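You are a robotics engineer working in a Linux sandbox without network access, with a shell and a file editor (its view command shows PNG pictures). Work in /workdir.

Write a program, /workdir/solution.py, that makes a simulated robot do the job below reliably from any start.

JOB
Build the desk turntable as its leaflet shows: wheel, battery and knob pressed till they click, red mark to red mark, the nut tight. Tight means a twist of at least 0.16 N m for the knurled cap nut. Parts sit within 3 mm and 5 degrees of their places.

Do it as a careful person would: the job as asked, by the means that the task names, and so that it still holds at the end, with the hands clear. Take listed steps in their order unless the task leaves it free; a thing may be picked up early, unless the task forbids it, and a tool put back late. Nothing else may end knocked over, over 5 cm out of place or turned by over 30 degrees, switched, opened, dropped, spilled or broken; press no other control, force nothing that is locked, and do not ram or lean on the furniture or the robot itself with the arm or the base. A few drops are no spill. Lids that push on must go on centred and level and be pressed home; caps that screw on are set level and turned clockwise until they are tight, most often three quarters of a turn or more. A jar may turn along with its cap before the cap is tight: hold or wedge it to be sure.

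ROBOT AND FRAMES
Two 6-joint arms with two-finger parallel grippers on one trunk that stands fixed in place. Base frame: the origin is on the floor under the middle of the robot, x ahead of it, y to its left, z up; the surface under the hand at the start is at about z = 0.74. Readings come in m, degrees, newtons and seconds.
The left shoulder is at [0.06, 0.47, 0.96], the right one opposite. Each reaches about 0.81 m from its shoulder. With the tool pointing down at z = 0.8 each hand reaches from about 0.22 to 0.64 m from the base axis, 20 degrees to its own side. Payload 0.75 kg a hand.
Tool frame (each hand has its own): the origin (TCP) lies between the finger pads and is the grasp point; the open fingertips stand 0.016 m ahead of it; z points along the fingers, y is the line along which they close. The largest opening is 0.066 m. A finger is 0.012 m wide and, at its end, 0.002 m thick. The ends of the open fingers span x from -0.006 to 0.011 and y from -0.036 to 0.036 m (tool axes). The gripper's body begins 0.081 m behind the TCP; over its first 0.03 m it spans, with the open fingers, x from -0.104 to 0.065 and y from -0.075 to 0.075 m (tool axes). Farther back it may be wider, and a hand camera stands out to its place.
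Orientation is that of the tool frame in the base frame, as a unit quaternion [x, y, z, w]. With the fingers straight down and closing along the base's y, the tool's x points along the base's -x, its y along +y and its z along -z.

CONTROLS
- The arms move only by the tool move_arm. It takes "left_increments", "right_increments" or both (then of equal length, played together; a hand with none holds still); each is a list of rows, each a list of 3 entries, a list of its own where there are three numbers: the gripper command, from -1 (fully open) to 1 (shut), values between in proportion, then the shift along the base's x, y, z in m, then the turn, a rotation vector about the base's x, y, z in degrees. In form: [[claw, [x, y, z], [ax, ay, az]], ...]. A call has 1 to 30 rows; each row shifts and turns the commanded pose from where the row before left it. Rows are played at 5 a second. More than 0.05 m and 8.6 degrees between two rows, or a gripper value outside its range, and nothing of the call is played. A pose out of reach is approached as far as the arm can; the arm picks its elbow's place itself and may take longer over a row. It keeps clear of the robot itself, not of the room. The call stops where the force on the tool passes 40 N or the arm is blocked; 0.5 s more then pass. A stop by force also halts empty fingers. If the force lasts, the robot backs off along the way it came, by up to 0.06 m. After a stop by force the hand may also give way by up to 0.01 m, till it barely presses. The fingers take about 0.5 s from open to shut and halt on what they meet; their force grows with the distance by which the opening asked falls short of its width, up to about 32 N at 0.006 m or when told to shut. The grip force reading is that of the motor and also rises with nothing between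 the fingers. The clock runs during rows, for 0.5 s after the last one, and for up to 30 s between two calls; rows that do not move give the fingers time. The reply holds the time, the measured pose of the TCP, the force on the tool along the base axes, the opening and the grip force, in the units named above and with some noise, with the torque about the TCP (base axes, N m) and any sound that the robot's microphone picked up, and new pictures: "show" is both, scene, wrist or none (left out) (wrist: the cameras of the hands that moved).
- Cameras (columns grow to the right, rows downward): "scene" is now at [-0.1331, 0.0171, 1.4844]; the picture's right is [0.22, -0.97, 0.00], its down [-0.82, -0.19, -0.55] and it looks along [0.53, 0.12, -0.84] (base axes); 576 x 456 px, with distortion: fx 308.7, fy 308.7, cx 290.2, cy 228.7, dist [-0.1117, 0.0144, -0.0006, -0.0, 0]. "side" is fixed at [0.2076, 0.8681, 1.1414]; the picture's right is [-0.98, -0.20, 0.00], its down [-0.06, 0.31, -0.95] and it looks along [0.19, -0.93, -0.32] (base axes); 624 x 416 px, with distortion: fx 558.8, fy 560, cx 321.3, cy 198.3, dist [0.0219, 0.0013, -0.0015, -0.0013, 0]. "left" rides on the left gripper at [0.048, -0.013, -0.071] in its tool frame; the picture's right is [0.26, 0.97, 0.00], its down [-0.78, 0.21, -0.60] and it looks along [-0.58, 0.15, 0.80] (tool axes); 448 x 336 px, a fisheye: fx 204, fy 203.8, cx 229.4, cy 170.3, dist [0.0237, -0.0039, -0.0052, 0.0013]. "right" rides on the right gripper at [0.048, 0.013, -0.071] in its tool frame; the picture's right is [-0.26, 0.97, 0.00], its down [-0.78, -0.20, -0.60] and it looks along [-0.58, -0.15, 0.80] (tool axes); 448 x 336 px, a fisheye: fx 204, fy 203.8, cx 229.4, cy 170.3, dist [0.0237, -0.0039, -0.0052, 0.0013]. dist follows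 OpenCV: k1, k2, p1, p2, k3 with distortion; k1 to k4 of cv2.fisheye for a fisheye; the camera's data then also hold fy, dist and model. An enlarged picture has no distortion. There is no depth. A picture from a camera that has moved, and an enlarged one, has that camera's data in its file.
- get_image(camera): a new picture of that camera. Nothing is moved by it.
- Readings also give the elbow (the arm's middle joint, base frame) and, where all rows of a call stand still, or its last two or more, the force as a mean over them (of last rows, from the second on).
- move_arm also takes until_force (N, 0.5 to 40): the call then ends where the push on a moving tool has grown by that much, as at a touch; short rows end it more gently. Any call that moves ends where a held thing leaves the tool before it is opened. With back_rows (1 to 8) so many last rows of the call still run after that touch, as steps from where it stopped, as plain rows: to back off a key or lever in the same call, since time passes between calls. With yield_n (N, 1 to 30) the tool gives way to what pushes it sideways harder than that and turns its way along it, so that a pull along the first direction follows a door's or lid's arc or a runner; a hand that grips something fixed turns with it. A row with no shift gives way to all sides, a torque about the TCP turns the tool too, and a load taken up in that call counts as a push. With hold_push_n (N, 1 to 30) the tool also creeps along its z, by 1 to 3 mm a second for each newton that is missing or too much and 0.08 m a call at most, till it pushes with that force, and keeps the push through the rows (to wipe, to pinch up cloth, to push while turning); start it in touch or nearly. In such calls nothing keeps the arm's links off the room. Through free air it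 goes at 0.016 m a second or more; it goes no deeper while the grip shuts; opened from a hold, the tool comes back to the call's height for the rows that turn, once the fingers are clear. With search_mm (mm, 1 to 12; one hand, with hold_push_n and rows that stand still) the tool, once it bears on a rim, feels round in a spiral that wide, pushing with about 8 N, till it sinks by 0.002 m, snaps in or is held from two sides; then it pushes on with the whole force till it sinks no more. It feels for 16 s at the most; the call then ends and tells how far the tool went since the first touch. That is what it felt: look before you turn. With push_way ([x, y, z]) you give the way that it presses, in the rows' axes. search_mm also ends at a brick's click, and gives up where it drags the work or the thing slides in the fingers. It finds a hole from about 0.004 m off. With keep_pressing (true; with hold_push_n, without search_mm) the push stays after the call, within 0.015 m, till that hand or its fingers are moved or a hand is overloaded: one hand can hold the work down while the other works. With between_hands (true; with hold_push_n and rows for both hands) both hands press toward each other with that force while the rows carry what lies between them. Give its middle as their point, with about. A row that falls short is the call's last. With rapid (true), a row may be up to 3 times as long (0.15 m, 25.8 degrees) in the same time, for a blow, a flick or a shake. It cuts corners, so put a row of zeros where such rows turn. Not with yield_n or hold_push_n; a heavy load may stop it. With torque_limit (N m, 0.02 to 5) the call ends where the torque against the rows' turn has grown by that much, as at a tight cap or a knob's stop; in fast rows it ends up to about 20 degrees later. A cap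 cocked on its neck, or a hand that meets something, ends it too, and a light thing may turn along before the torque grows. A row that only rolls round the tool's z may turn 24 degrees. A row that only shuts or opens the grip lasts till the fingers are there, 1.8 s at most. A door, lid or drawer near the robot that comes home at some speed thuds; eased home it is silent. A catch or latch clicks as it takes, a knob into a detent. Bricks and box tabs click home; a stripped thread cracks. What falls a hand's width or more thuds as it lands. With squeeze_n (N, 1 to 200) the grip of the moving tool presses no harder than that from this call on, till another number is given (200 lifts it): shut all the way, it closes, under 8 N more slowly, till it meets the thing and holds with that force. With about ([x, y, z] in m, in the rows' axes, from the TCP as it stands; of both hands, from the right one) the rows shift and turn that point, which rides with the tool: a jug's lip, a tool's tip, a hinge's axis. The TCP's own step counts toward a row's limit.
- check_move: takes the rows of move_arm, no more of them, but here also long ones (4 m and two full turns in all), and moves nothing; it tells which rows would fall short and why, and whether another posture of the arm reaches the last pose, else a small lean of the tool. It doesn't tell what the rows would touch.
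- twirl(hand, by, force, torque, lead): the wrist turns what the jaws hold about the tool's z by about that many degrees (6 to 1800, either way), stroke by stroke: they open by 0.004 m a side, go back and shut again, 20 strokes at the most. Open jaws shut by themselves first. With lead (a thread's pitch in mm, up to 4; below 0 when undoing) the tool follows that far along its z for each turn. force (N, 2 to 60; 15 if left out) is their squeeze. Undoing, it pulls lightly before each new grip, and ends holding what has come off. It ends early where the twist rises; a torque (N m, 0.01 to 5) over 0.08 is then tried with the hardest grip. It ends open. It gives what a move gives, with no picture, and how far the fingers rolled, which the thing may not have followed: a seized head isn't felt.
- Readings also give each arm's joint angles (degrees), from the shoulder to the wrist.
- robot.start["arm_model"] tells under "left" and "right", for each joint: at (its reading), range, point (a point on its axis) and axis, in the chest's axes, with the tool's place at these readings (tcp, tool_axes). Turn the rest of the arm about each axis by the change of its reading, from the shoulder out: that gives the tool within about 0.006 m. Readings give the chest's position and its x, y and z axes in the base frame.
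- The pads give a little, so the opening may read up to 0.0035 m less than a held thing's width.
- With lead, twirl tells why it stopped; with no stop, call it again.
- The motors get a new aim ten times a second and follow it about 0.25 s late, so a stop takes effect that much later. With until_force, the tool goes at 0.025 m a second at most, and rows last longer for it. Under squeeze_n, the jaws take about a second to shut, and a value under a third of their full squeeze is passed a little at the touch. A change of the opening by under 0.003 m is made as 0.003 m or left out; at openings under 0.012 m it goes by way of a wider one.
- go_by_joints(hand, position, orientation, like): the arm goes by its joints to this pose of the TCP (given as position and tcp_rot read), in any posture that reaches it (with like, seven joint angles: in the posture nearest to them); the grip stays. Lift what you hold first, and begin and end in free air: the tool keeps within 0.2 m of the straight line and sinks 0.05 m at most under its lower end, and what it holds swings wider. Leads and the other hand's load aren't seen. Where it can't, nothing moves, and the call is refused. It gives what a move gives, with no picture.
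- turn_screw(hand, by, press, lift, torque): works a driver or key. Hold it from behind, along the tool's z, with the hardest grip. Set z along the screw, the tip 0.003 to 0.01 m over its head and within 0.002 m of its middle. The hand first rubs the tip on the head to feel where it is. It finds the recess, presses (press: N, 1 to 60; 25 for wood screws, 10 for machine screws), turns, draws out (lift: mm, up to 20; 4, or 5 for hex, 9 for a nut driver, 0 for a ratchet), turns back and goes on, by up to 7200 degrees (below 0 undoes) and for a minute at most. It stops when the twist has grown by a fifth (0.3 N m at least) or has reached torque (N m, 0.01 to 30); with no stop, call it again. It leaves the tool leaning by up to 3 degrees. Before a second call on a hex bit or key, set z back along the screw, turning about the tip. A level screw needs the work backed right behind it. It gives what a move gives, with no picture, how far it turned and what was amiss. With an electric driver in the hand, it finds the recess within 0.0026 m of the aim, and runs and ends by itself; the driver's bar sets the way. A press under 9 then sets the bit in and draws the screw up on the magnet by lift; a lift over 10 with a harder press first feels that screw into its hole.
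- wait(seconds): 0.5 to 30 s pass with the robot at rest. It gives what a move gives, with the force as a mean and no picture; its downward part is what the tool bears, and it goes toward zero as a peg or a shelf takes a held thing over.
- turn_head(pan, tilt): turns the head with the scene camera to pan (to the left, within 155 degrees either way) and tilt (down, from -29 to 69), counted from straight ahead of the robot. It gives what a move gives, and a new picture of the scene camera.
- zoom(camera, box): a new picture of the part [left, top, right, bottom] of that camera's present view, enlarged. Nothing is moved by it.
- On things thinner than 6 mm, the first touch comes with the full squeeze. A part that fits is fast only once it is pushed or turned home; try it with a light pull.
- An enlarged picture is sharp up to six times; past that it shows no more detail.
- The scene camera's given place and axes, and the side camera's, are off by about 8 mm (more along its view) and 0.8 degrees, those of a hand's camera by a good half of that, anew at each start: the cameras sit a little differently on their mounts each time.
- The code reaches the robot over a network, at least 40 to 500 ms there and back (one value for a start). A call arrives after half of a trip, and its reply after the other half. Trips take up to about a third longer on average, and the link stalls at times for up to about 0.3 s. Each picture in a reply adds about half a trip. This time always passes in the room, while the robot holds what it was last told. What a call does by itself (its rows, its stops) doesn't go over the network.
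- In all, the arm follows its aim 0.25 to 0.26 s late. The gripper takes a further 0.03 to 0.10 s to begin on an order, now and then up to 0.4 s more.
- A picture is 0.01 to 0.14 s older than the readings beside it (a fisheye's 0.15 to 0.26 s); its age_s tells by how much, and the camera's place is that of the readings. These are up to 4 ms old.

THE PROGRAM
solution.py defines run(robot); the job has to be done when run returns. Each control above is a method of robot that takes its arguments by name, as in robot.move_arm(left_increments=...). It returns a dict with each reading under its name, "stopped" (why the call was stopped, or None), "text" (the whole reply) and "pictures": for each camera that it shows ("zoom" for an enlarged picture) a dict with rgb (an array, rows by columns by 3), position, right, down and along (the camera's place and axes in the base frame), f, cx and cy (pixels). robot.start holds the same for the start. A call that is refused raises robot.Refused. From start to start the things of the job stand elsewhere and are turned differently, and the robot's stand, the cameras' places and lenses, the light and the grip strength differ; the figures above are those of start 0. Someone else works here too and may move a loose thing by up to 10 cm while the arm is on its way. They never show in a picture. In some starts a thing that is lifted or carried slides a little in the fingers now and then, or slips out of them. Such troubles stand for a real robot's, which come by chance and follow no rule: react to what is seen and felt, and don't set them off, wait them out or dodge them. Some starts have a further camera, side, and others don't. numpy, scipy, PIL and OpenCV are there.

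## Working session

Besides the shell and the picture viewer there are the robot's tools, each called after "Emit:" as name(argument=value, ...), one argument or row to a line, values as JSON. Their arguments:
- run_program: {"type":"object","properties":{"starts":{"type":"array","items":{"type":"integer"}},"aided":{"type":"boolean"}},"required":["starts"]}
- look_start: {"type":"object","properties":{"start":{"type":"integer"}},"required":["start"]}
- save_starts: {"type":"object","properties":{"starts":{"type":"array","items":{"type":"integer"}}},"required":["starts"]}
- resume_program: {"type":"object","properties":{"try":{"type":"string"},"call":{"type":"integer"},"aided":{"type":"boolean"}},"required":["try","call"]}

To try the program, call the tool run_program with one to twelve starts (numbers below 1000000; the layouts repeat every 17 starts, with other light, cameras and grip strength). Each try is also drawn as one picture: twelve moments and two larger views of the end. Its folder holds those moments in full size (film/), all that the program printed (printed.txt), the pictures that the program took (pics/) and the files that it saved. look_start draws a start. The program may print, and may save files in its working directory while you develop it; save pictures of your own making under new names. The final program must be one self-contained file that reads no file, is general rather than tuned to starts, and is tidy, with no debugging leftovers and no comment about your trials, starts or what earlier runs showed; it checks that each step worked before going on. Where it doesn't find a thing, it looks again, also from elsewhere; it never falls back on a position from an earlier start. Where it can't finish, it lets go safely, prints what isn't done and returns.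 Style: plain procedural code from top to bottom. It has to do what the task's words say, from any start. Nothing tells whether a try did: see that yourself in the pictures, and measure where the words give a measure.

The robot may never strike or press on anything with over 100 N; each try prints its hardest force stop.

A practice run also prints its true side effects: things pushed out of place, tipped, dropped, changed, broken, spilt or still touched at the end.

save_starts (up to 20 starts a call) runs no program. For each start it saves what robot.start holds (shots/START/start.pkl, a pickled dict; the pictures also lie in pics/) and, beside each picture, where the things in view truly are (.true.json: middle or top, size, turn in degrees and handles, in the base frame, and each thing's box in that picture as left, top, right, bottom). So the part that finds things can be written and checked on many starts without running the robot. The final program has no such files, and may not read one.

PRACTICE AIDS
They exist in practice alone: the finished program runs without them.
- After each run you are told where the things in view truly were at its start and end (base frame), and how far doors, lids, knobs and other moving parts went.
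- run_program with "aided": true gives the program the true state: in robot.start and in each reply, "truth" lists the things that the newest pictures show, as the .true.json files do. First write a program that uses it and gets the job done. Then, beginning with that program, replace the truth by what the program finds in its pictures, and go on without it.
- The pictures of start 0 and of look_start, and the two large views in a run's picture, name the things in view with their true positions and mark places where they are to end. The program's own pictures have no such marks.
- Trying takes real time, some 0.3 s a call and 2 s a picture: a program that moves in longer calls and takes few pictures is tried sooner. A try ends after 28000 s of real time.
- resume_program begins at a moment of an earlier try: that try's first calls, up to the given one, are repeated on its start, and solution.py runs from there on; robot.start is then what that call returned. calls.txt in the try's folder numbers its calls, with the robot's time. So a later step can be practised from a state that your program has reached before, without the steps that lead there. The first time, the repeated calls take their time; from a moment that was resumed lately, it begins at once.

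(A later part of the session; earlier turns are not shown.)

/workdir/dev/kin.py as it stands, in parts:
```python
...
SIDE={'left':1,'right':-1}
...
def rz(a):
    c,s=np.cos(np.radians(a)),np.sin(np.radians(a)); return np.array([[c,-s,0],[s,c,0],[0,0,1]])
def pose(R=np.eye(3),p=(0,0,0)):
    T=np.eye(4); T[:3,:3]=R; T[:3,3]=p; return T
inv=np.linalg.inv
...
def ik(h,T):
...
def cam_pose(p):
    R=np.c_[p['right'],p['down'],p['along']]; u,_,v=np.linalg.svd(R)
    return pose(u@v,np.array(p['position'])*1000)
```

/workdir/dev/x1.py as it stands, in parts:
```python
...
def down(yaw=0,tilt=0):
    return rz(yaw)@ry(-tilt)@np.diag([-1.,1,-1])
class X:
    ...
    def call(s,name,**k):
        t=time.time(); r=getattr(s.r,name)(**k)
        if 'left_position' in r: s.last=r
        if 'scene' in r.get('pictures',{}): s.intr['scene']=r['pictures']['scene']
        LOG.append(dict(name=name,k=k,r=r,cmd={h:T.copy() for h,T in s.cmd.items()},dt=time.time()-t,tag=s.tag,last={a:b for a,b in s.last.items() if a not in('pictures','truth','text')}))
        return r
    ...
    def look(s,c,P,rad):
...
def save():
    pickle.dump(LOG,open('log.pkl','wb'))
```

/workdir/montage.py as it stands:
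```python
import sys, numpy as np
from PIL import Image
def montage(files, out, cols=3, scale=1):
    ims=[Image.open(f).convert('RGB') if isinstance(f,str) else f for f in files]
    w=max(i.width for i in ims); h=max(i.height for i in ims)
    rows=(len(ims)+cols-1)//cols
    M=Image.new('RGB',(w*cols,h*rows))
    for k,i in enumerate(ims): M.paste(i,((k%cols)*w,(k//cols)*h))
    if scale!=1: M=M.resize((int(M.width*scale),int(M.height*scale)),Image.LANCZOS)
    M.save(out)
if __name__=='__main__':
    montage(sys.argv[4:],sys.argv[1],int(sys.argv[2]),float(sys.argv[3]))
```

View /workdir/v/a.png

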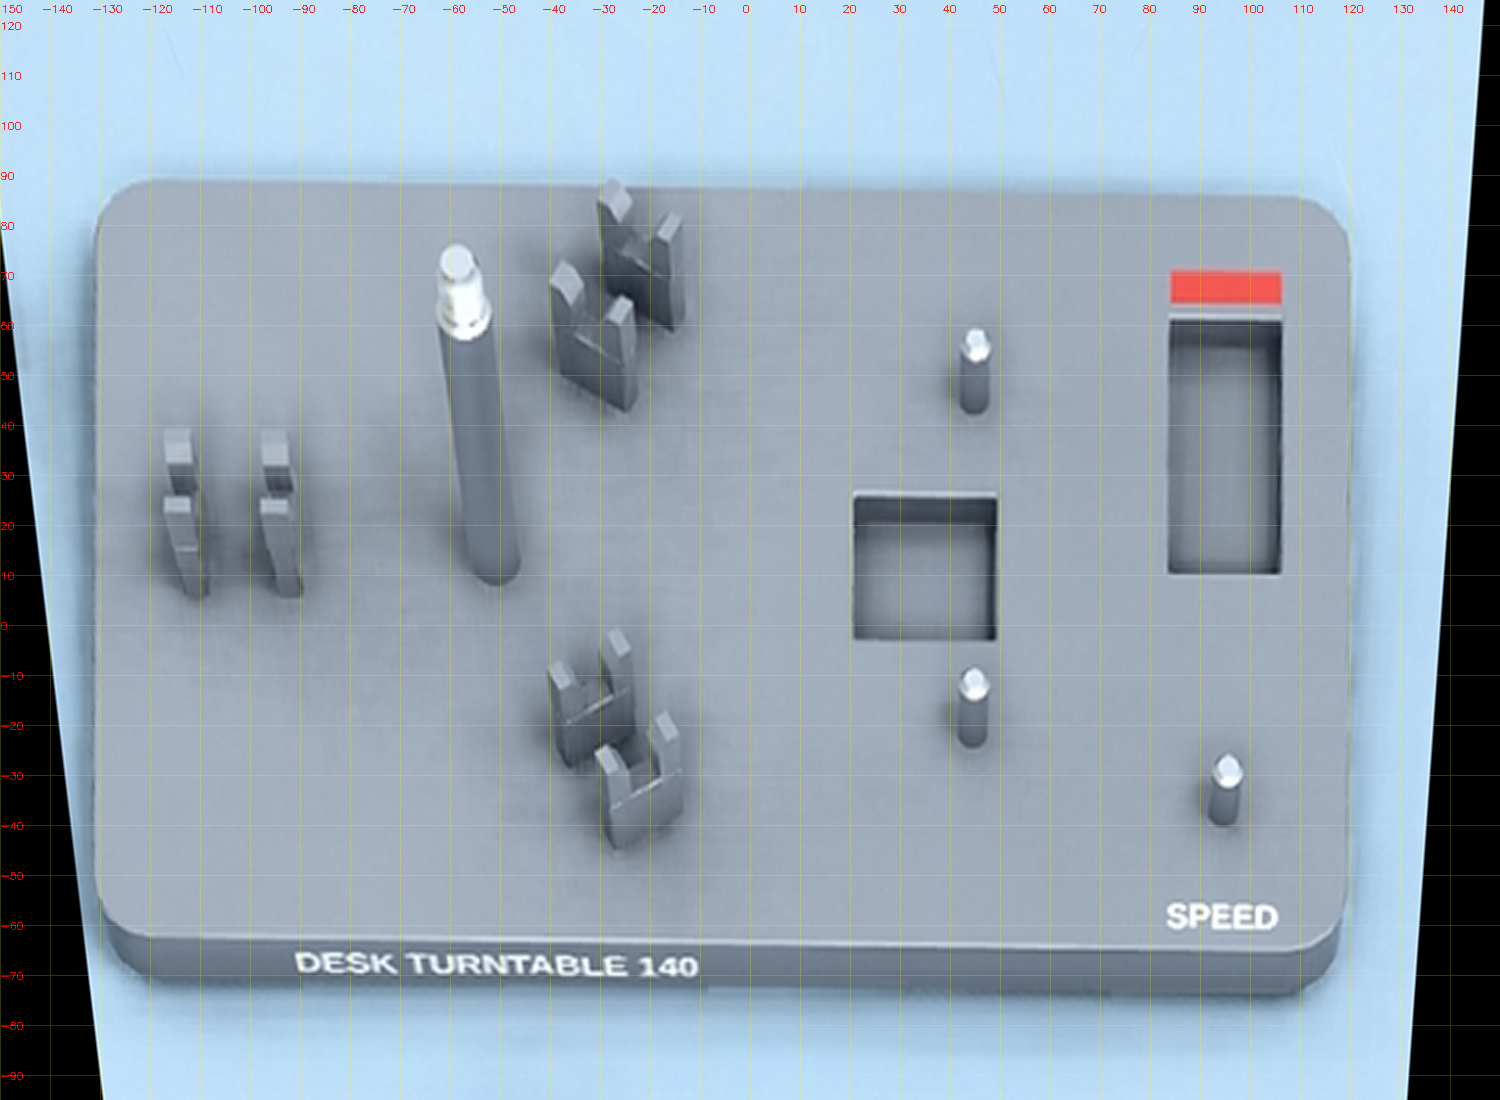

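```bash
cd /workdir; cat > dev/vis.py <<'E'
import numpy as np, cv2
from kin import *

def unit(v):
    return v/(np.linalg.norm(v,axis=-1,keepdims=True)+1e-12)
def apply(T,p):
    return np.asarray(p,float)@T[:3,:3].T+T[:3,3]

def loft(rings,solid=True):
    v=np.array(rings,float); w=np.roll(v,-1,1)
    mid=v.mean((0,1))
    side=unit(np.cross(w[1:]-v[:-1],v[1:]-w[:-1]))
    side*=np.sign((side*((v[:-1]+w[1:])/2-mid)).sum(-1,keepdims=True))
    caps=[unit(np.cross(r-r.mean(0),np.roll(r,-1,0)-r.mean(0)).sum(0)) for r in (v[0],v[-1])]
    caps=[np.tile(c*np.sign(c@(r.mean(0)-mid)),(1,v.shape[1],1)) for c,r in zip(caps,(v[0],v[-1]))]
    face=np.concatenate([caps[0],side,caps[1]])
    edges=np.concatenate([np.stack([v,w,face[:-1],face[1:]],2).reshape(-1,4,3),
                          np.stack([v[:-1],v[1:],side,np.roll(side,1,1)],2).reshape(-1,4,3)])
    pts=v.reshape(-1,3)
    n=np.concatenate([caps[0][0,:1],caps[1][0,:1],side.reshape(-1,3)])
    return dict(edges=edges,solids=[(n,(pts@n.T).max(0),mid,np.linalg.norm(pts-mid,axis=1).max())] if solid else [])
def decal(ring,normal=(0,0,1),closed=True):
    v=np.array(ring,float); n=np.tile(unit(np.array(normal,float)),(len(v),1))
    e=np.stack([v,np.roll(v,-1,0),n,0*n],1)
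    return dict(edges=e if closed else e[:-1],solids=[])
def circle(r,z,x=0,y=0,n=32):
    a=np.arange(n)*2*np.pi/n
    r=r/np.cos(np.pi/n)**0.67
    return np.c_[x+r*np.cos(a),y+r*np.sin(a),np.full(n,z)]
def rect(w,l,z,x=0,y=0,r=0,n=6):
    out=[]
    for k,(sx,sy) in enumerate([(1,1),(-1,1),(-1,-1),(1,-1)]):
        for a in (np.linspace(0,np.pi/2,n) if r else [0]):
            out.append([x+sx*(w/2-r)+r*np.cos(a+k*np.pi/2),y+sy*(l/2-r)+r*np.sin(a+k*np.pi/2),z])
    return np.array(out)
def lathe(profile,x=0,y=0,n=32):
    return loft([circle(r,z,x,y,n) for r,z in profile])
def block(w,l,z0,z1,x=0,y=0,r=0):
    return loft([rect(w,l,z0,x,y,r),rect(w,l,z1,x,y,r)])
def moved(m,T):
    e=m['edges']@T[:3,:3].T; e[:,:2]+=T[:3,3]
    return dict(edges=e,solids=[(n@T[:3,:3].T,d+n@T[:3,:3].T@T[:3,3],apply(T,c),r) for n,d,c,r in m['solids']])
def join(*ms):
    return dict(edges=np.concatenate([m['edges'] for m in ms]),solids=[s for m in ms for s in m['solids']])

def hidden(P,eye,solids,grow=-0.12):
    out=np.zeros(len(P),bool); ray=eye-P; L=(ray*ray).sum(1)
    for n,d,c,r in solids:
        t=np.clip(((c-P)*ray).sum(1)/L,0,1)
        k=np.nonzero(~out&(np.linalg.norm(P+t[:,None]*ray-c,axis=1)<r+grow+1))[0]
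        if not len(k): continue
        gap=d+grow-P[k]@n.T; rate=ray[k]@n.T
        t=gap/np.where(np.abs(rate)<1e-9,1e-9,rate)
        out[k]=np.maximum(np.where(rate<=-1e-9,t,0).max(1),0)<np.minimum(np.where(rate>-1e-9,t,1).min(1),1)
    return out
def project(view,P):
    c=(P-view['C'][:3,3])@view['C'][:3,:3]
    return view['f']*c[...,:2]/np.maximum(c[...,2:],1e-3)+view['c']
def outline(m,X,view,blockers=(),step=4,ids=False):
    eye=apply(inv(X),view['C'][:3,3]); a,b,n1,n2=m['edges'].transpose(1,0,2)
    d=eye-(a+b)/2; u=unit(d); f1=(n1*u).sum(1); f2=(n2*u).sum(1)
    flat=np.abs(n2).sum(1)==0
    use=np.where(flat,f1>0.12,((f1>0)!=(f2>0))|((f1>0)&((n1*n2).sum(1)<0.9)))
    length=use*np.linalg.norm(np.cross(b-a,u),axis=1)*view['f']/np.linalg.norm(d,axis=1)/step
    end=np.cumsum(length); at=np.arange(0.5,end[-1]); k=np.searchsorted(end,at); t=(1-(end[k]-at)/length[k])[:,None]
    P=a[k]+t*(b[k]-a[k]); W=apply(X,P); uv=project(view,W); H,Wd=view['rgb'].shape[:2]
    ok=(uv>3).all(1)&(uv<[Wd-4,H-4]).all(1)&((W-view['C'][:3,3])@view['C'][:3,2]>10)
    ok[ok]=~hidden(P[ok],eye,m['solids'])
    for bm in blockers:
        ok[ok]=~hidden(W[ok],view['C'][:3,3],bm['solids'],bm.get('grow',0.5))
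    tan=unit(project(view,W+0.1*unit(b[k]-a[k])@X[:3,:3].T)-uv)
    res=P[ok],uv[ok],np.c_[-tan[ok,1],tan[ok,0]]
    return res+(k[ok],t[ok]) if ids else res
def make_view(p,D=np.eye(4)):
    return dict(rgb=p['rgb'],img=cv2.GaussianBlur(p['rgb'].astype('f4'),(0,0),0.8),C=cam_pose(p)@D,f=p['f'],c=np.array([p['cx']-0.5,p['cy']-0.5]))
def peaks(view,uv,nrm,reach,least=1.6,keep=4):
    s=np.arange(-reach-2,reach+3); tan=np.c_[nrm[:,1],-nrm[:,0]]; prof=0
    for t in (-3,-1.5,0,1.5,3):
        g=(uv[:,None]+s[:,None]*nrm[:,None]+t*tan[:,None]).astype('f4')
        prof=prof+cv2.remap(view['img'],g[...,0],g[...,1],cv2.INTER_LINEAR,borderMode=cv2.BORDER_REPLICATE)/5
    g=np.linalg.norm(prof[:,2:]-prof[:,:-2],axis=2)/3.5
    l,c,r=g[:,:-2],g[:,1:-1],g[:,2:]
    power=np.where((c>l)&(c>=r)&(c>least),c,0)
    at=s[2:-2]+0.5*(l-r)/np.minimum(l-2*c+r,-1e-6)
    k=np.argsort(-power,1)[:,:keep]
    power=np.take_along_axis(power,k,1)
    return np.where(power>0.12*power[:,:1],np.take_along_axis(at,k,1),1e3),power
def twist(X,x,about):
    R=Rot.from_rotvec(x[3:],degrees=True).as_matrix()
    return pose(R,about+x[:3]-R@about)@X
def offset(X,X0,about):
    D=X@inv(X0)
    return np.r_[apply(D,about)-about,Rot.from_matrix(D[:3,:3]).as_rotvec(degrees=True)]
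def jac(view,W,nrm,about):
    C=view['C']; c=(W-C[:3,3])@C[:3,:3]
    g=np.c_[nrm,-(nrm*c[:,:2]).sum(1)/c[:,2]]*view['f']/c[:,2:]@C[:3,:3].T
    return np.c_[g,np.cross(W-about,g)*np.pi/180]
def refine(m,X,views,sigma,X0=None,blockers=(),reaches=(8,4,3),step=4):
    X0=X if X0 is None else X0
    mid=m['edges'][:,0].mean(0)
    prior=np.diag(1/np.array(sigma,float)**2) if np.ndim(sigma)==1 else sigma
    for reach in reaches:
        data=[]
        for v in views:
            P,uv,nrm=outline(m,X,v,blockers,step)
            if len(P)>3: data.append((v,P,uv,nrm)+peaks(v,uv,nrm,reach))
        if not data: return X,0,0,prior
        for scale in np.geomspace(reach/2,max(0.6,reach/6),6):
            about=apply(X,mid); A=prior.copy(); b=-prior@offset(X,X0,apply(X0,mid)); res=[]
            for v,P,uv,nrm,at,power in data:
                W=apply(X,P); e=at-((project(v,W)-uv)*nrm).sum(1)[:,None]
                w=np.minimum(power/6,1)/(1+(e/scale)**2)**2
                k=w.argmax(1)[:,None]; e=np.take_along_axis(e,k,1)[:,0]; w=np.take_along_axis(w,k,1)[:,0]
                J=jac(v,W,nrm,about); A+=J.T@(J*w[:,None]); b+=J.T@(w*e); res.append(e)
            X=twist(X,np.linalg.solve(A,b),about)
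    res=np.concatenate(res)
    return X,float(np.exp(-res**2/2).mean()),len(res),A
def edge_maps(view,shrink):
    if ('maps',shrink) not in view:
        im=cv2.resize(view['img'],None,fx=1/shrink,fy=1/shrink,interpolation=cv2.INTER_AREA)
        gx,gy=cv2.Sobel(im,cv2.CV_32F,1,0)/8,cv2.Sobel(im,cv2.CV_32F,0,1)/8
        xx,xy,yy=(gx*gx).mean(2),(gx*gy).mean(2),(gy*gy).mean(2)
        ang=np.arctan2(2*xy,xx-yy); power=np.sqrt(xx+yy); power=power/(power+4)
        maps=np.array([cv2.GaussianBlur(power*np.maximum(np.cos(ang-a),0)**2,(0,0),0.9) for a in np.arange(12)*np.pi/6])
        view['maps',shrink]=maps-0.7*np.array([cv2.blur(k,(9,9)) for k in maps])
    return view['maps',shrink]
def shifts(m,X,view,radius,blockers=(),shrink=2,count=3):
    P,uv,nrm=outline(m,X,view,blockers,step=2*shrink)
    if len(P)<8: return []
    centre=apply(X,P.mean(0)); depth=(centre-view['C'][:3,3])@view['C'][:3,2]
    R=int(radius*view['f']/depth/shrink)+1
    maps=np.pad(edge_maps(view,shrink),((0,0),(R,R),(R,R)))
    bins=np.round(np.arctan2(nrm[:,1],nrm[:,0])*12/np.pi).astype(int)%12
    ij=np.round((uv+0.5)/shrink-0.5).astype(int); score=np.zeros((2*R+1,2*R+1),'f4')
    for k,(x,y) in zip(bins,ij): score+=maps[k,y:y+2*R+1,x:x+2*R+1]
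    top=np.argwhere(score>=cv2.dilate(score,np.ones((5,5))))
    top=top[np.argsort(-score[top[:,0],top[:,1]])[:count]]
    return [(score[y,x]/len(P),view['C'][:3,:2]@(np.array([x,y])-R)*shrink*depth/view['f']) for y,x in top]
def draw(m,X,view,blockers=(),scale=2,im=None,col=(255,0,255)):
    if im is None: im=cv2.resize(view['rgb'],None,fx=scale,fy=scale,interpolation=cv2.INTER_CUBIC)
    P,uv,n=outline(m,X,view,blockers,step=3)
    for u in (uv+0.5)*scale-0.5: cv2.circle(im,(int(u[0]*16),int(u[1]*16)),12,col,-1,cv2.LINE_AA,4)
    return im
E
cat > dev/models.py <<'E'
from vis import *
BASE0=dict(H=12,r=12,ch=0.8,sx=-45,sr=5,sh=69,tr=4,th=81,fr=52,gap=14,ct=5,cw=15,fz=26,ft=35,sl=6,st=11,to=16.5,
  mx=41,mw=29,px=51,py=34,pr=3,ph=25,pc=1,bx=101,by=25,bw=23,bl=51,kx=101,ky=-48,kr=3,kh=25,r0=53,r1=59.5,rw=22)
def base(p):
    g=type('P',(),p)
    parts=[loft([rect(250,150,0,r=g.r),rect(250,150,g.H-g.ch,r=g.r),rect(250-2*g.ch,150-2*g.ch,g.H,r=g.r-g.ch)]),
      lathe([(g.sr,g.H),(g.sr,g.sh-0.7),(g.sr-0.7,g.sh)],g.sx),lathe([(g.tr,g.sh),(g.tr,g.th-1.3),(g.tr-1.3,g.th)],g.sx),
      decal(rect(g.mw,g.mw,g.H+.01,g.mx)),decal(rect(g.bw,g.bl,g.H+.01,g.bx,g.by)),decal(rect(g.rw,g.r1-g.r0,g.H+0.1,g.bx,(g.r0+g.r1)/2))]
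    for x,y,r,h in ((g.px,g.py,g.pr,g.ph),(g.px,-g.py,g.pr,g.ph),(g.kx,g.ky,g.kr,g.kh)):
        parts.append(lathe([(r,g.H),(r,h-g.pc),(r-g.pc,h)],x,y,n=20))
    for a in (180,60,-60):
        T=pose(rz(a),[g.sx,0,0])@pose(p=[g.fr,0,0])
        for s in (-1,1):
            x=s*(g.gap+g.ct)/2
            parts.append(moved(block(g.ct,g.cw,g.H,g.fz,x),T))
            for t in (-1,1):
                parts.append(moved(loft([rect(g.ct,(g.cw-g.sl)/2,g.fz,x,t*(g.cw+g.sl)/4),rect(g.ct,(g.to-g.st)/2,g.ft,x,t*(g.to+g.st)/4)]),T))
    return join(*parts)
E
cat > t1.py <<'E'
import sys; sys.path.insert(0,'dev')
from models import *
import pickle,time
from PIL import Image
from montage import montage
np.set_printoptions(precision=2,suppress=True,linewidth=200)
m=base(BASE0)
L=pickle.load(open('runs/005_start15/log.pkl','rb'))
X0=pose(rz(-90),[473,35,740]); ims=[]
for i,l in enumerate(L):
    if l['name']!='zoom' or not l['tag'].startswith('base'): continue
    p=l['r']['pictures']['zoom']
    if p['f']>600: continue
    v=make_view(p); t=time.time(); best=[]
    for yaw in (-4,0,4):
        X1=X0@pose(rz(yaw))
        for s,d in shifts(m,X1,v,35,shrink=3,count=2):
            best.append(refine(m,pose(p=d)@X1,[v],[30,30,30,6,6,6],reaches=(12,8,4,3),step=5))
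    X,q,n,A=max(best,key=lambda b:b[1])
    print(i,l['tag'],round(q,2),n,offset(X,X0,v['C'][:3,3]),round(time.time()-t,2))
    ims.append(Image.fromarray(draw(m,X,v)))
montage(ims[:2]+ims[14:16],'v/a.png',2)
E
python3 t1.py
```

```text
8 base left 0.56 847 [-7.18  1.53 -0.98 -0.15  0.04  1.21] 0.23
10 base left 0.57 929 [-4.92 -0.81  0.33 -0.05  0.07  1.14] 0.22
12 base left 0.51 843 [-5.82  2.97 -1.25 -0.48  0.19  1.27] 0.21
14 base left 0.53 903 [-2.07 -1.34  2.14 -0.21  0.69  1.11] 0.21
18 base left 0.53 929 [-0.36 -4.04  2.04  0.06  0.44  1.08] 0.22
20 base left 0.54 729 [-9.3  -4.41 -1.06  0.59 -0.69  1.65] 0.21
22 base left 0.51 884 [-1.66 -0.98 -3.02 -0.31 -0.16  1.02] 0.22
24 base left 0.58 768 [-5.64  0.59 -2.42 -0.43  0.06  1.2 ] 0.2
28 base left 0.57 913 [-4.06  0.22  0.93 -0.26  0.44  1.12] 0.23
30 base left 0.47 868 [-0.74 -8.83 -2.94  0.45 -0.37  2.32] 0.22
32 base left 0.51 837 [-3.17  0.19 -0.35 -0.27  0.28  1.04] 0.21
34 base left 0.57 812 [-7.86 -2.16 -0.76  0.24 -0.3   1.74] 0.19
38 base left 0.51 817 [-7.03 -0.52 -2.5  -0.04 -0.18  1.36] 0.2
40 base left 0.49 824 [-6.12  3.77 -1.3  -0.47  0.22  1.15] 0.2
50 base right 0.49 857 [ 6.04 -4.08 -4.37 -1.17 -0.56  1.67] 0.2
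52 base right 0.49 812 [ 6.69 -4.87 -7.27 -0.35 -0.92  2.59] 0.2
54 base right 0.45 798 [ 0.7   2.88 -4.68 -1.48 -2.26  2.62] 0.21
56 base right 0.44 837 [ 6.49 -7.26 -7.34 -0.95 -1.17  2.34] 0.2
60 base right 0.51 871 [ 4.96 -4.04 -3.49 -1.76 -1.08  1.39] 0.2
62 base right 0.42 775 [ 0.01  4.6  -2.04 -1.84 -2.3   2.56] 0.2
64 base right 0.45 789 [12.83 -7.08 -4.71  1.03  0.92  3.38] 0.2
66 base right 0.48 775 [11.96 -7.81 -2.66  0.2   0.87  3.19] 0.18
70 base right 0.39 831 [ 7.16  8.65  1.7  -3.02  0.57 -0.88] 0.2
72 base right 0.43 816 [ 6.73  3.98 -4.42 -2.47 -0.81 -0.01] 0.19
74 base right 0.47 806 [11.44 -5.12 -5.14  0.16  0.09  3.39] 0.19
76 base right 0.51 838 [ 9.2  -8.5  -6.72 -0.28 -0.85  2.99] 0.2
80 base right 0.59 826 [ 4.57  6.24 -2.34 -1.69 -0.21  1.53] 0.2
82 base right 0.46 868 [ 8.69 -8.06 -5.7  -0.38 -0.57  2.74] 0.21
```

View /workdir/v/a.png

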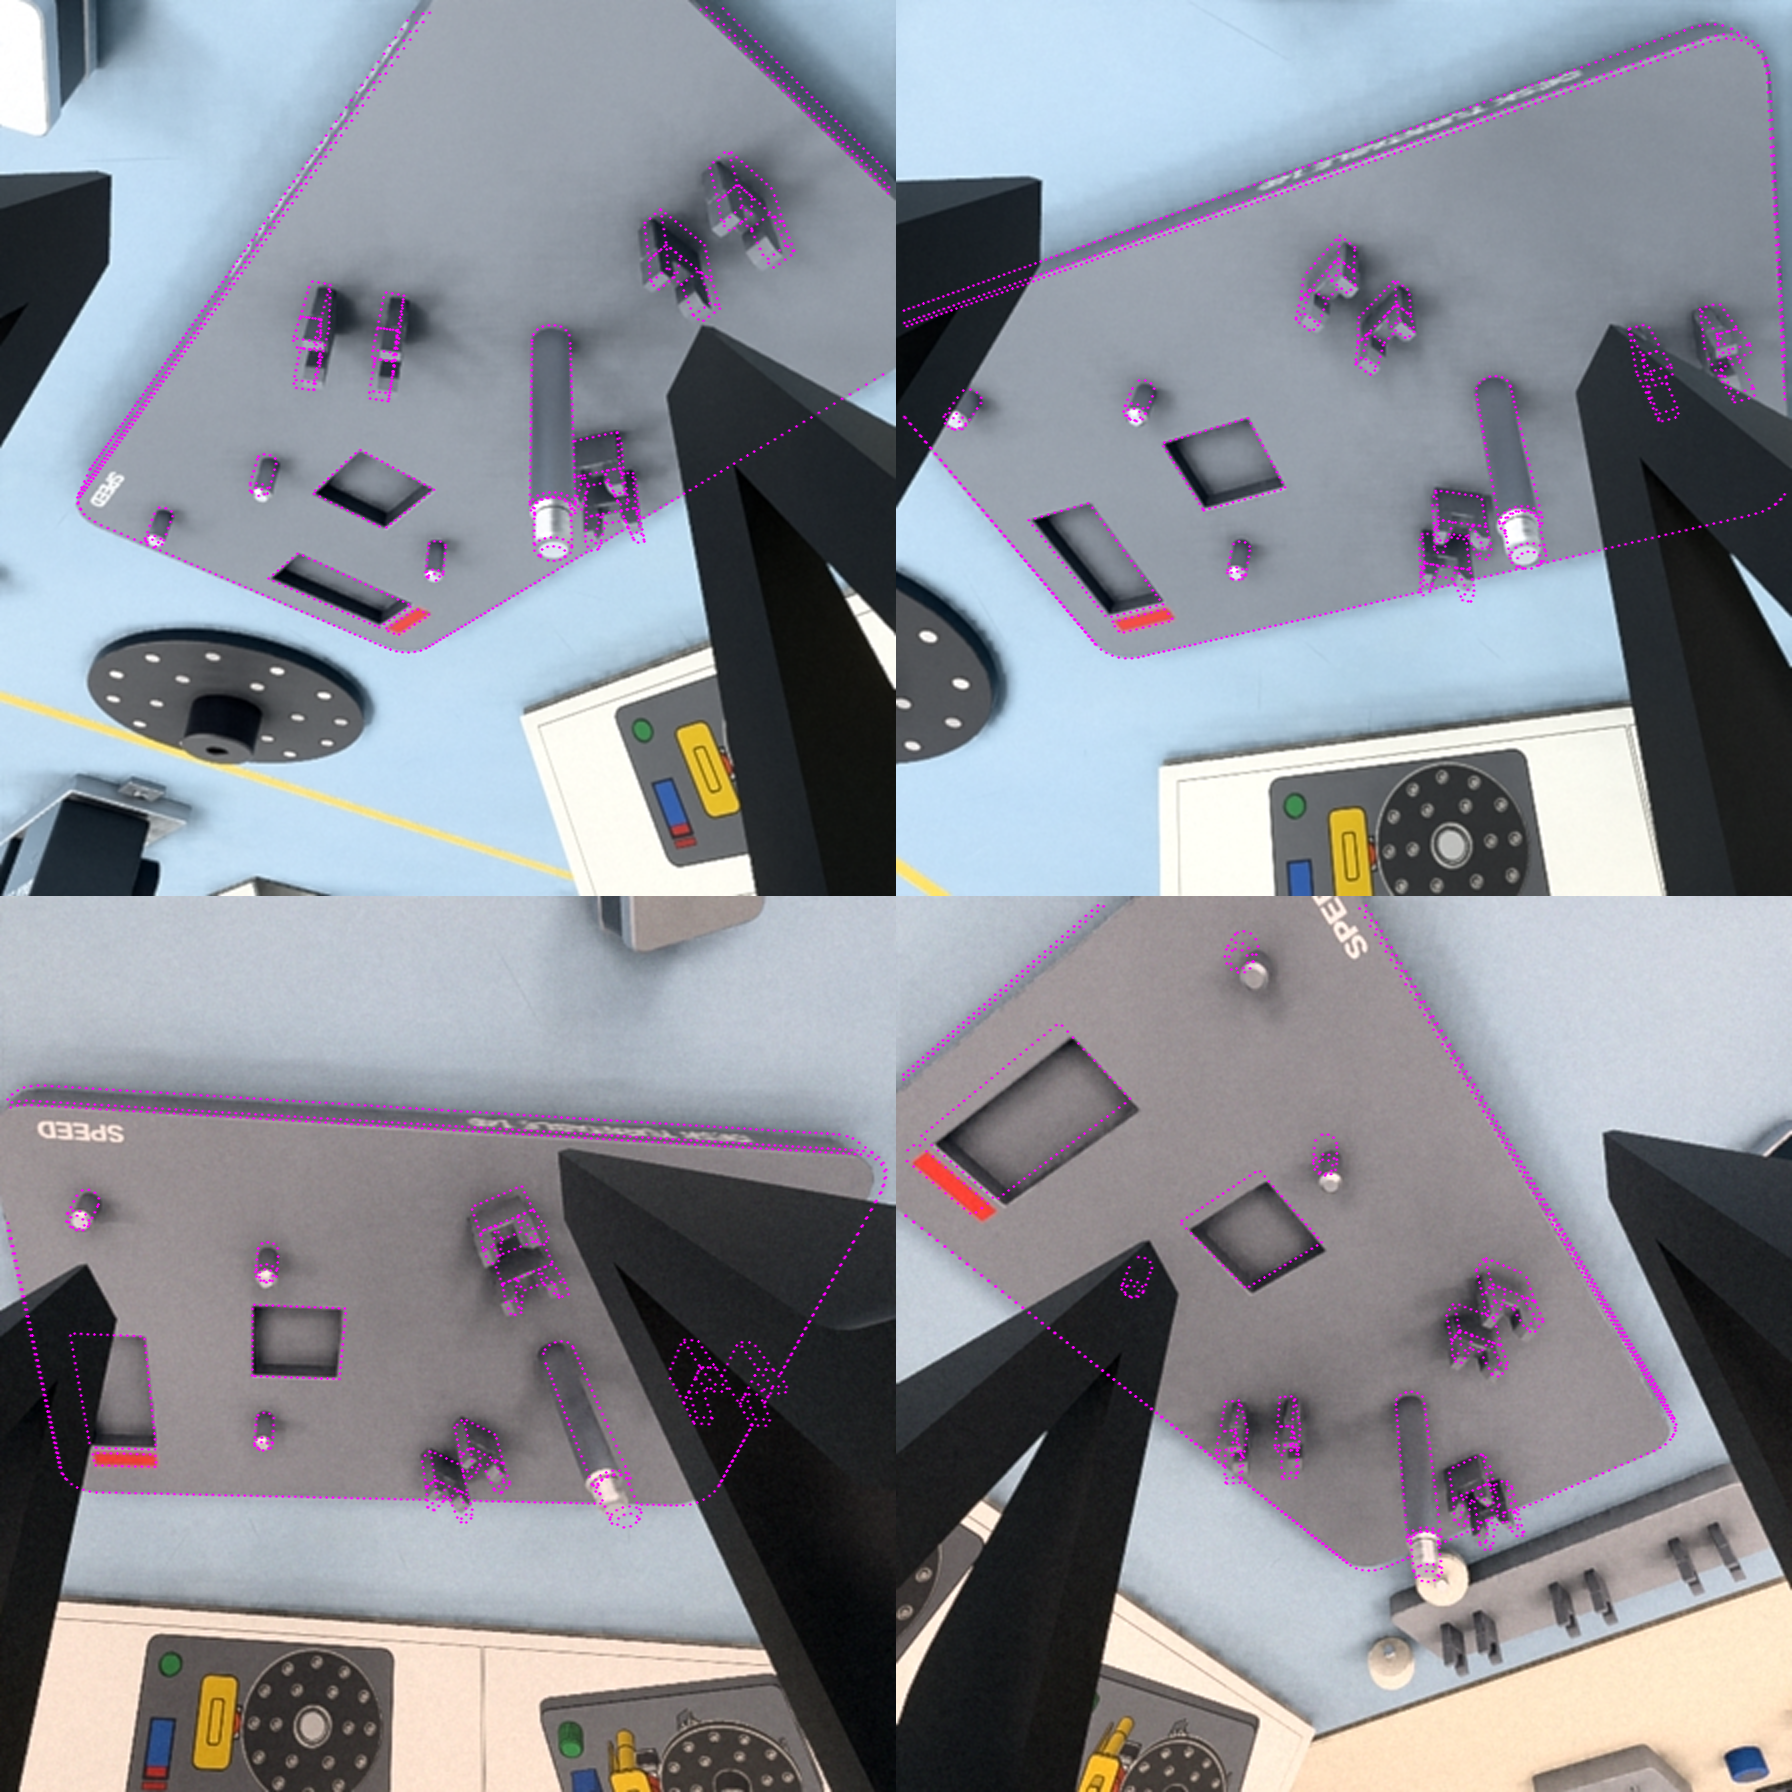

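```bash
cd /workdir; cat > dev/parfit.py <<'E'
from vis import *
def parfit(build,p,free,groups,rounds=(6,4,3,3),psig=2.0,sig=(30,30,30,6,6,6),verbose=True,step=4):
    """groups: list of dict(views, X, blockers, [X0, sig]); optimises params in `free` and all X"""
    p=dict(p); p0=dict(p)
    for g in groups: g.setdefault('X0',g['X'].copy())
    for reach in rounds:
        m=build(p); mid=m['edges'][:,0].mean(0)
        dE=[]
        for k in free:
            q=dict(p); q[k]+=0.01; dE.append((build(q)['edges'][:,:2]-m['edges'][:,:2])/0.01)
        dE=np.array(dE)
        for g in groups:
            g['data']=[]
            for v in g['views']:
                P,uv,nrm,k,t=outline(m,g['X'],v,g.get('blockers',()),step,ids=True)
                if len(P)<4: continue
                dP=dE[:,k,0]*(1-t)+dE[:,k,1]*t
                g['data'].append((v,P,uv,nrm,dP)+peaks(v,uv,nrm,reach))
        dp=np.zeros(len(free))
        for scale in np.geomspace(reach/2,max(0.5,reach/6),5):
            S=np.eye(len(free))/psig**2; s=-S@(np.array([p[k]-p0[k] for k in free])+dp); keep=[]; res=[]
            for g in groups:
                X=g['X']; about=apply(X,mid); A=np.diag(1/np.array(g.get('sig',sig),float)**2); b=-A@offset(X,g['X0'],apply(g['X0'],mid)); B=np.zeros((6,len(free))); r=[]
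                for v,P,uv,nrm,dP,at,power in g['data']:
                    W=apply(X,P+np.tensordot(dp,dP,1)); e=at-((project(v,W)-uv)*nrm).sum(1)[:,None]
                    w=np.minimum(power/6,1)/(1+(e/scale)**2)**2
                    k=w.argmax(1)[:,None]; e=np.take_along_axis(e,k,1)[:,0]; w=np.take_along_axis(w,k,1)[:,0]
                    J=jac(v,W,nrm,about); Jp=np.einsum('pnk,nk->np',dP,J[:,:3]@X[:3,:3])
                    A+=J.T@(J*w[:,None]); b+=J.T@(w*e); B+=J.T@(Jp*w[:,None]); S+=Jp.T@(Jp*w[:,None]); s+=Jp.T@(w*e); r.append(e)
                Ai=inv(A); S-=B.T@Ai@B; s-=B.T@Ai@b; keep.append((Ai,b,B,about))
                r=np.concatenate(r) if r else np.array([9.]); g['q']=np.exp(-r**2/2).mean(); res.append(r)
            d=np.linalg.solve(S,s); dp+=d
            for g,(Ai,b,B,about) in zip(groups,keep): g['X']=twist(g['X'],Ai@(b-B@d),about)
        for k,d in zip(free,dp): p[k]+=d
        res=np.concatenate(res)
    if verbose: print('q',np.exp(-res**2/2).mean().round(3),' '.join(f'{k}={p[k]:.2f}' for k in free))
    return p
E
python3 - <<'E'
import sys; sys.path.insert(0,'dev')
import pickle, cv2, numpy as np
from PIL import Image
from montage import montage
L=pickle.load(open('runs/005_start15/log.pkl','rb'))
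ims=[]
for l in L:
    if l['name']=='zoom' and l['tag'].startswith('fingers'):
        p=l['r']['pictures']['zoom']; print(l['tag'],l['last'][l['tag'].split()[1]+'_gripper_width'],p['cx'],p['cy'],p['f'])
        im=(255*(p['rgb']/255)**0.5).astype('u1')
        for k in range(0,448,50): cv2.line(im,(k,0),(k,8),(255,0,0)); cv2.line(im,(0,k),(8,k),(255,0,0))
        ims.append(Image.fromarray(im))
montage(ims,'v/a.png',3)
E
```

```text
fingers left 0.0659 237.2 229.1 344.9
fingers left 0.033 237.2 229.1 344.9
fingers left 0.0 237.2 229.1 344.9
fingers right 0.0659 237.2 229.1 344.9
fingers right 0.033 237.2 229.1 344.9
fingers right 0.0 237.2 229.1 344.9
```

View /workdir/v/a.png

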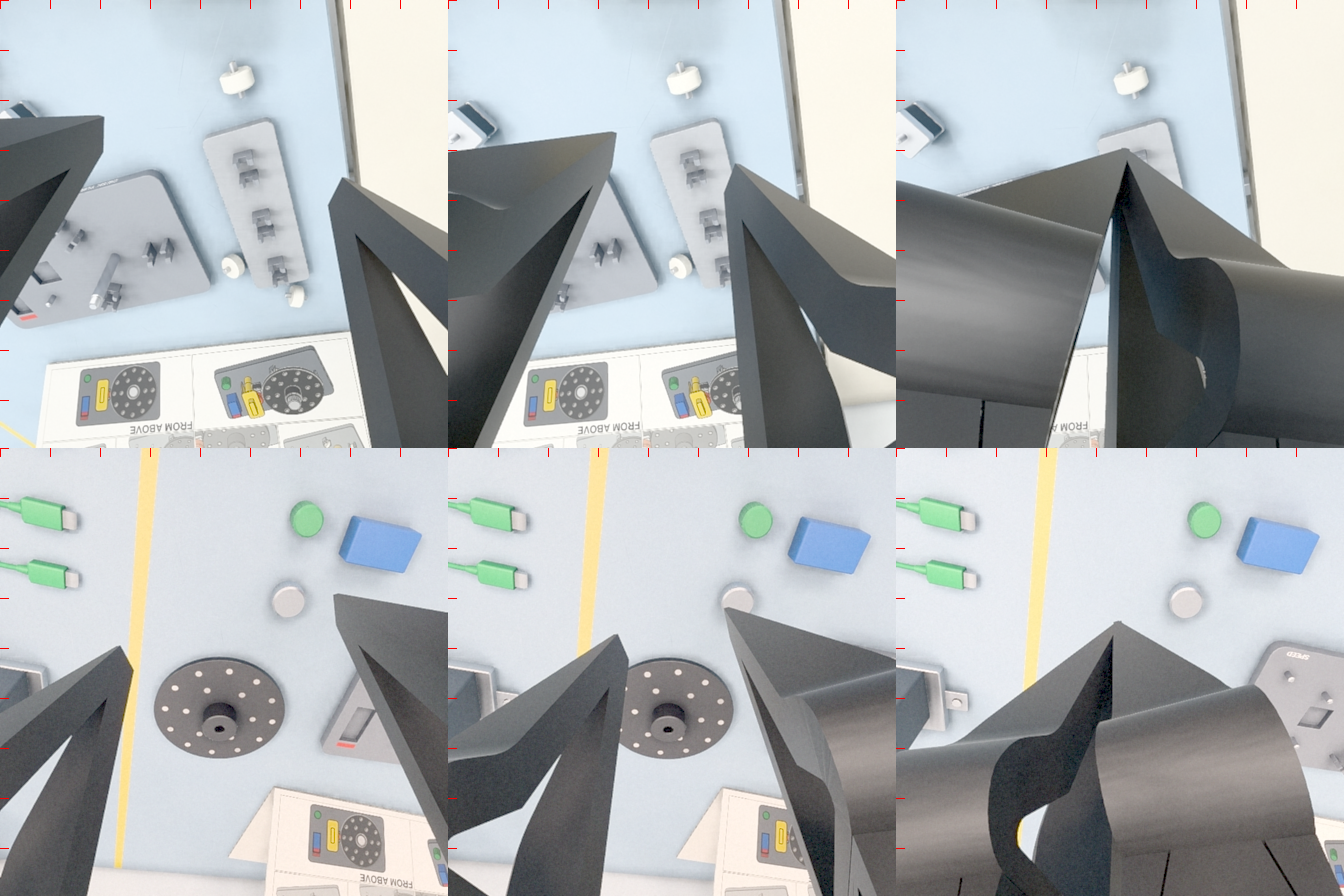

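```bash
cd /workdir; cat > solution.py <<'E'
import sys; sys.path.insert(0,'/workdir/dev')
from x1 import *
def run(robot):
    x=X(robot); t0=time.time()
    go=lambda *a,**k: x.go(*a,quiet=True,**k)
    go('right',[300,-420,1020],down(0))
    go('left',[300,420,1020],down(0))
    r=x.call('turn_head',pan=0,tilt=50)
    S=cam_pose(r['pictures']['scene'])
    B=np.array(x.truth['turntable base'][0]['centre'])*1000
    if abs(B[0]-473)<2:
        x.tag='gripper'
        h='right'
        x.call('turn_head',pan=-15,tilt=40)
        P=np.array([330,-130,1080.])
        for g,yaw,tilt in ((-1,20,0),(-1,-15,0),(-1,-15,45),(1,-15,45),(1,-60,0),(1,-105,0),(-1,-105,0),(-1,30,30),(-1,75,0),(0,75,0),(0,130,0),(0,165,0)):
            x.g[h]=g
            go(h,P,down(yaw,tilt),still=3)
            x.look('scene',P-down(yaw,tilt)[:,2]*55,90)
        x.g[h]=-1
        go(h,P,down(75)); go(h,P,down(0))
        go('right',[300,-420,1020],down(0))
        x.call('turn_head',pan=0,tilt=50)
    x.tag='scene'
    for P in ([450,200,750],[450,-200,750]): x.look('scene',P,230)
    rng=np.random.default_rng(1)
    for name in ['roller','roller holder','brass bearing','stepper motor','drive wheel','knurled cap nut','speed knob','battery pack','wheel guard','dotted platter']:
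        if name not in x.truth: continue
        for t in {tuple(t['centre']):t for t in x.truth[name]}.values():
            B=np.array(t['centre'])*1000; h='left' if B[1]>0 else 'right'; s=SIDE[h]; o='right' if B[1]>0 else 'left'
            if abs(x.cmd[o][1,3])<400: go(o,[300,-s*420,1020],down(0))
            rad=np.linalg.norm(t['size'])*500+14
            for dy,tilt in ((-60,0),(0,25),(60,10)):
                az=np.degrees(np.arctan2(B[1]-s*470,B[0]-60))
                R=down(az+dy,tilt); C=R@x.cam[h][:3,:3]
                p=B-unit(C[:,2]-0.25*C[:,1])*(165 if rad<60 else 200)-R@x.cam[h][:3,3]
                p[2]=max(p[2],845)
                q=ik(h,pose(R,p))
                if q is None or q[2]<20: continue
                x.tag=name+' '+h+' '+str(list(t['centre']))
                go(h,p,R,still=1)
                x.look(h,B,rad)
    for h in SIDE:
        go(h,[330,SIDE[h]*250,950],down(-SIDE[h]*30))
        x.tag='fingers '+h
        for g in (-1,-0.5,0,0.4):
            x.g[h]=g; go(h,[330,SIDE[h]*250,950],down(-SIDE[h]*30),still=3)
            x.call('zoom',camera=h,box=[112,84,336,252])
            if g==-1: x.call('zoom',camera=h,box=[30,20,420,320])
    save()
def unit(v): return v/np.linalg.norm(v)
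E
```

```text
(no output)
```

Emit:
run_program(
  starts=[15,4],
  aided=true,
)

```text
start 15: the program ran to its end; ended at 225 s after 129 calls; force stops 0; side effects: none; picture: runs/006_start15/film.png
truly, at the start (base frame, m): turntable base middle [0.473, 0.035, 0.781], turned -90.0 degrees; roller middle [0.347, 0.247, 0.752], turned -178.0 degrees; roller middle [0.585, 0.245, 0.752], turned -117.0 degrees; roller middle [0.522, 0.19, 0.751], turned -114.0 degrees; brass bearing middle [0.279, 0.056, 0.754], turned 26.0 degrees; stepper motor middle [0.332, 0.072, 0.76], turned 20.0 degrees; dotted platter middle [0.52, -0.213, 0.755], turned 32.0 degrees; wheel guard middle [0.27, 0.243, 0.768], turned 162.0 degrees; drive wheel middle [0.305, -0.035, 0.747], turned 70.0 degrees; knurled cap nut middle [0.378, -0.183, 0.748], turned -51.0 degrees; battery pack middle [0.319, -0.13, 0.751], turned -178.0 degrees; speed knob middle [0.314, -0.191, 0.75], turned -50.0 degrees; roller holder middle [0.473, 0.235, 0.756], turned -90.0 degrees; green plug middle [0.355, -0.379, 0.745], turned 0.0 degrees; green plug middle [0.401, -0.379, 0.745], turned 0.0 degrees; white plug middle [0.296, -0.379, 0.746], turned 0.0 degrees
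truly, at the end (base frame, m): turntable base middle [0.429, -0.005, 0.781], turned -95.0 degrees; roller middle [0.347, 0.247, 0.752], turned -178.0 degrees; roller middle [0.585, 0.245, 0.752], turned -117.0 degrees; roller middle [0.522, 0.19, 0.751], turned -114.0 degrees; brass bearing middle [0.279, 0.056, 0.754], turned 26.0 degrees; stepper motor middle [0.332, 0.072, 0.76], turned 20.0 degrees; dotted platter middle [0.52, -0.213, 0.755], turned 32.0 degrees; wheel guard middle [0.27, 0.243, 0.768], turned 162.0 degrees; drive wheel middle [0.305, -0.035, 0.747], turned 70.0 degrees; knurled cap nut middle [0.378, -0.183, 0.748], turned -51.0 degrees; battery pack middle [0.319, -0.13, 0.751], turned -178.0 degrees; speed knob middle [0.314, -0.191, 0.75], turned -50.0 degrees; green plug middle [0.355, -0.379, 0.745], turned 0.0 degrees; white plug middle [0.296, -0.379, 0.746], turned 0.0 degrees; roller holder middle [0.473, 0.235, 0.756], turned -90.0 degrees; green plug middle [0.401, -0.379, 0.745], turned 0.0 degrees

start 4: the program ran to its end; ended at 160 s after 96 calls; force stops 0; side effects: none; picture: runs/006_start4/film.png
truly, at the start (base frame, m): turntable base middle [0.566, 0.009, 0.781], turned -90.0 degrees; roller middle [0.61, 0.177, 0.764], turned 145.0 degrees; roller middle [0.493, 0.17, 0.764], turned 58.0 degrees; roller middle [0.44, 0.242, 0.752], turned -133.0 degrees; brass bearing middle [0.306, 0.173, 0.754], turned 122.0 degrees; stepper motor middle [0.349, 0.003, 0.76], turned -89.0 degrees; dotted platter middle [0.59, -0.272, 0.755], turned 101.0 degrees; wheel guard middle [0.423, -0.02, 0.768], turned -36.0 degrees; drive wheel middle [0.436, 0.097, 0.747], turned 172.0 degrees; knurled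 cap nut middle [0.406, -0.213, 0.748], turned 159.0 degrees; battery pack middle [0.445, -0.155, 0.751], turned 82.0 degrees; speed knob middle [0.317, -0.174, 0.75], turned -130.0 degrees; roller holder middle [0.523, 0.185, 0.756], turned -90.0 degrees; white plug middle [0.3, -0.429, 0.746], turned 0.0 degrees; white plug middle [0.346, -0.429, 0.746], turned 0.0 degrees; green plug middle [0.405, -0.429, 0.745], turned 0.0 degrees
truly, at the end (base frame, m): turntable base middle [0.566, 0.009, 0.781], turned -90.0 degrees; roller middle [0.61, 0.177, 0.764], turned 145.0 degrees; roller middle [0.493, 0.17, 0.764], turned 58.0 degrees; roller middle [0.44, 0.242, 0.752], turned -133.0 degrees; brass bearing middle [0.306, 0.173, 0.754], turned 122.0 degrees; stepper motor middle [0.349, 0.003, 0.76], turned -89.0 degrees; dotted platter middle [0.59, -0.272, 0.755], turned 101.0 degrees; wheel guard middle [0.423, -0.02, 0.768], turned -36.0 degrees; drive wheel middle [0.436, 0.097, 0.747], turned 172.0 degrees; knurled cap nut middle [0.406, -0.213, 0.748], turned 159.0 degrees; battery pack middle [0.445, -0.155, 0.751], turned 82.0 degrees; speed knob middle [0.317, -0.174, 0.75], turned -130.0 degrees; white plug middle [0.346, -0.429, 0.746], turned 0.0 degrees; white plug middle [0.3, -0.429, 0.746], turned 0.0 degrees; green plug middle [0.405, -0.429, 0.745], turned 0.0 degrees; roller holder middle [0.523, 0.185, 0.756], turned -90.0 degrees
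```

```bash
cd /workdir; python3 - <<'E'
import sys; sys.path.insert(0,'dev')
import pickle, cv2, numpy as np
from PIL import Image
from montage import montage
L=pickle.load(open('runs/006_start15/log.pkl','rb'))
ims=[]
for l in L:
    if l['name']=='zoom' and l['tag'].startswith('gripper'):
        p=l['r']['pictures']['zoom']
        im=(255*(p['rgb']/255)**0.5).astype('u1')
        ims.append(Image.fromarray(im[:,50:-50]))
montage(ims,'v/a.png',4,0.85)
E
```

```text
(no output)
```

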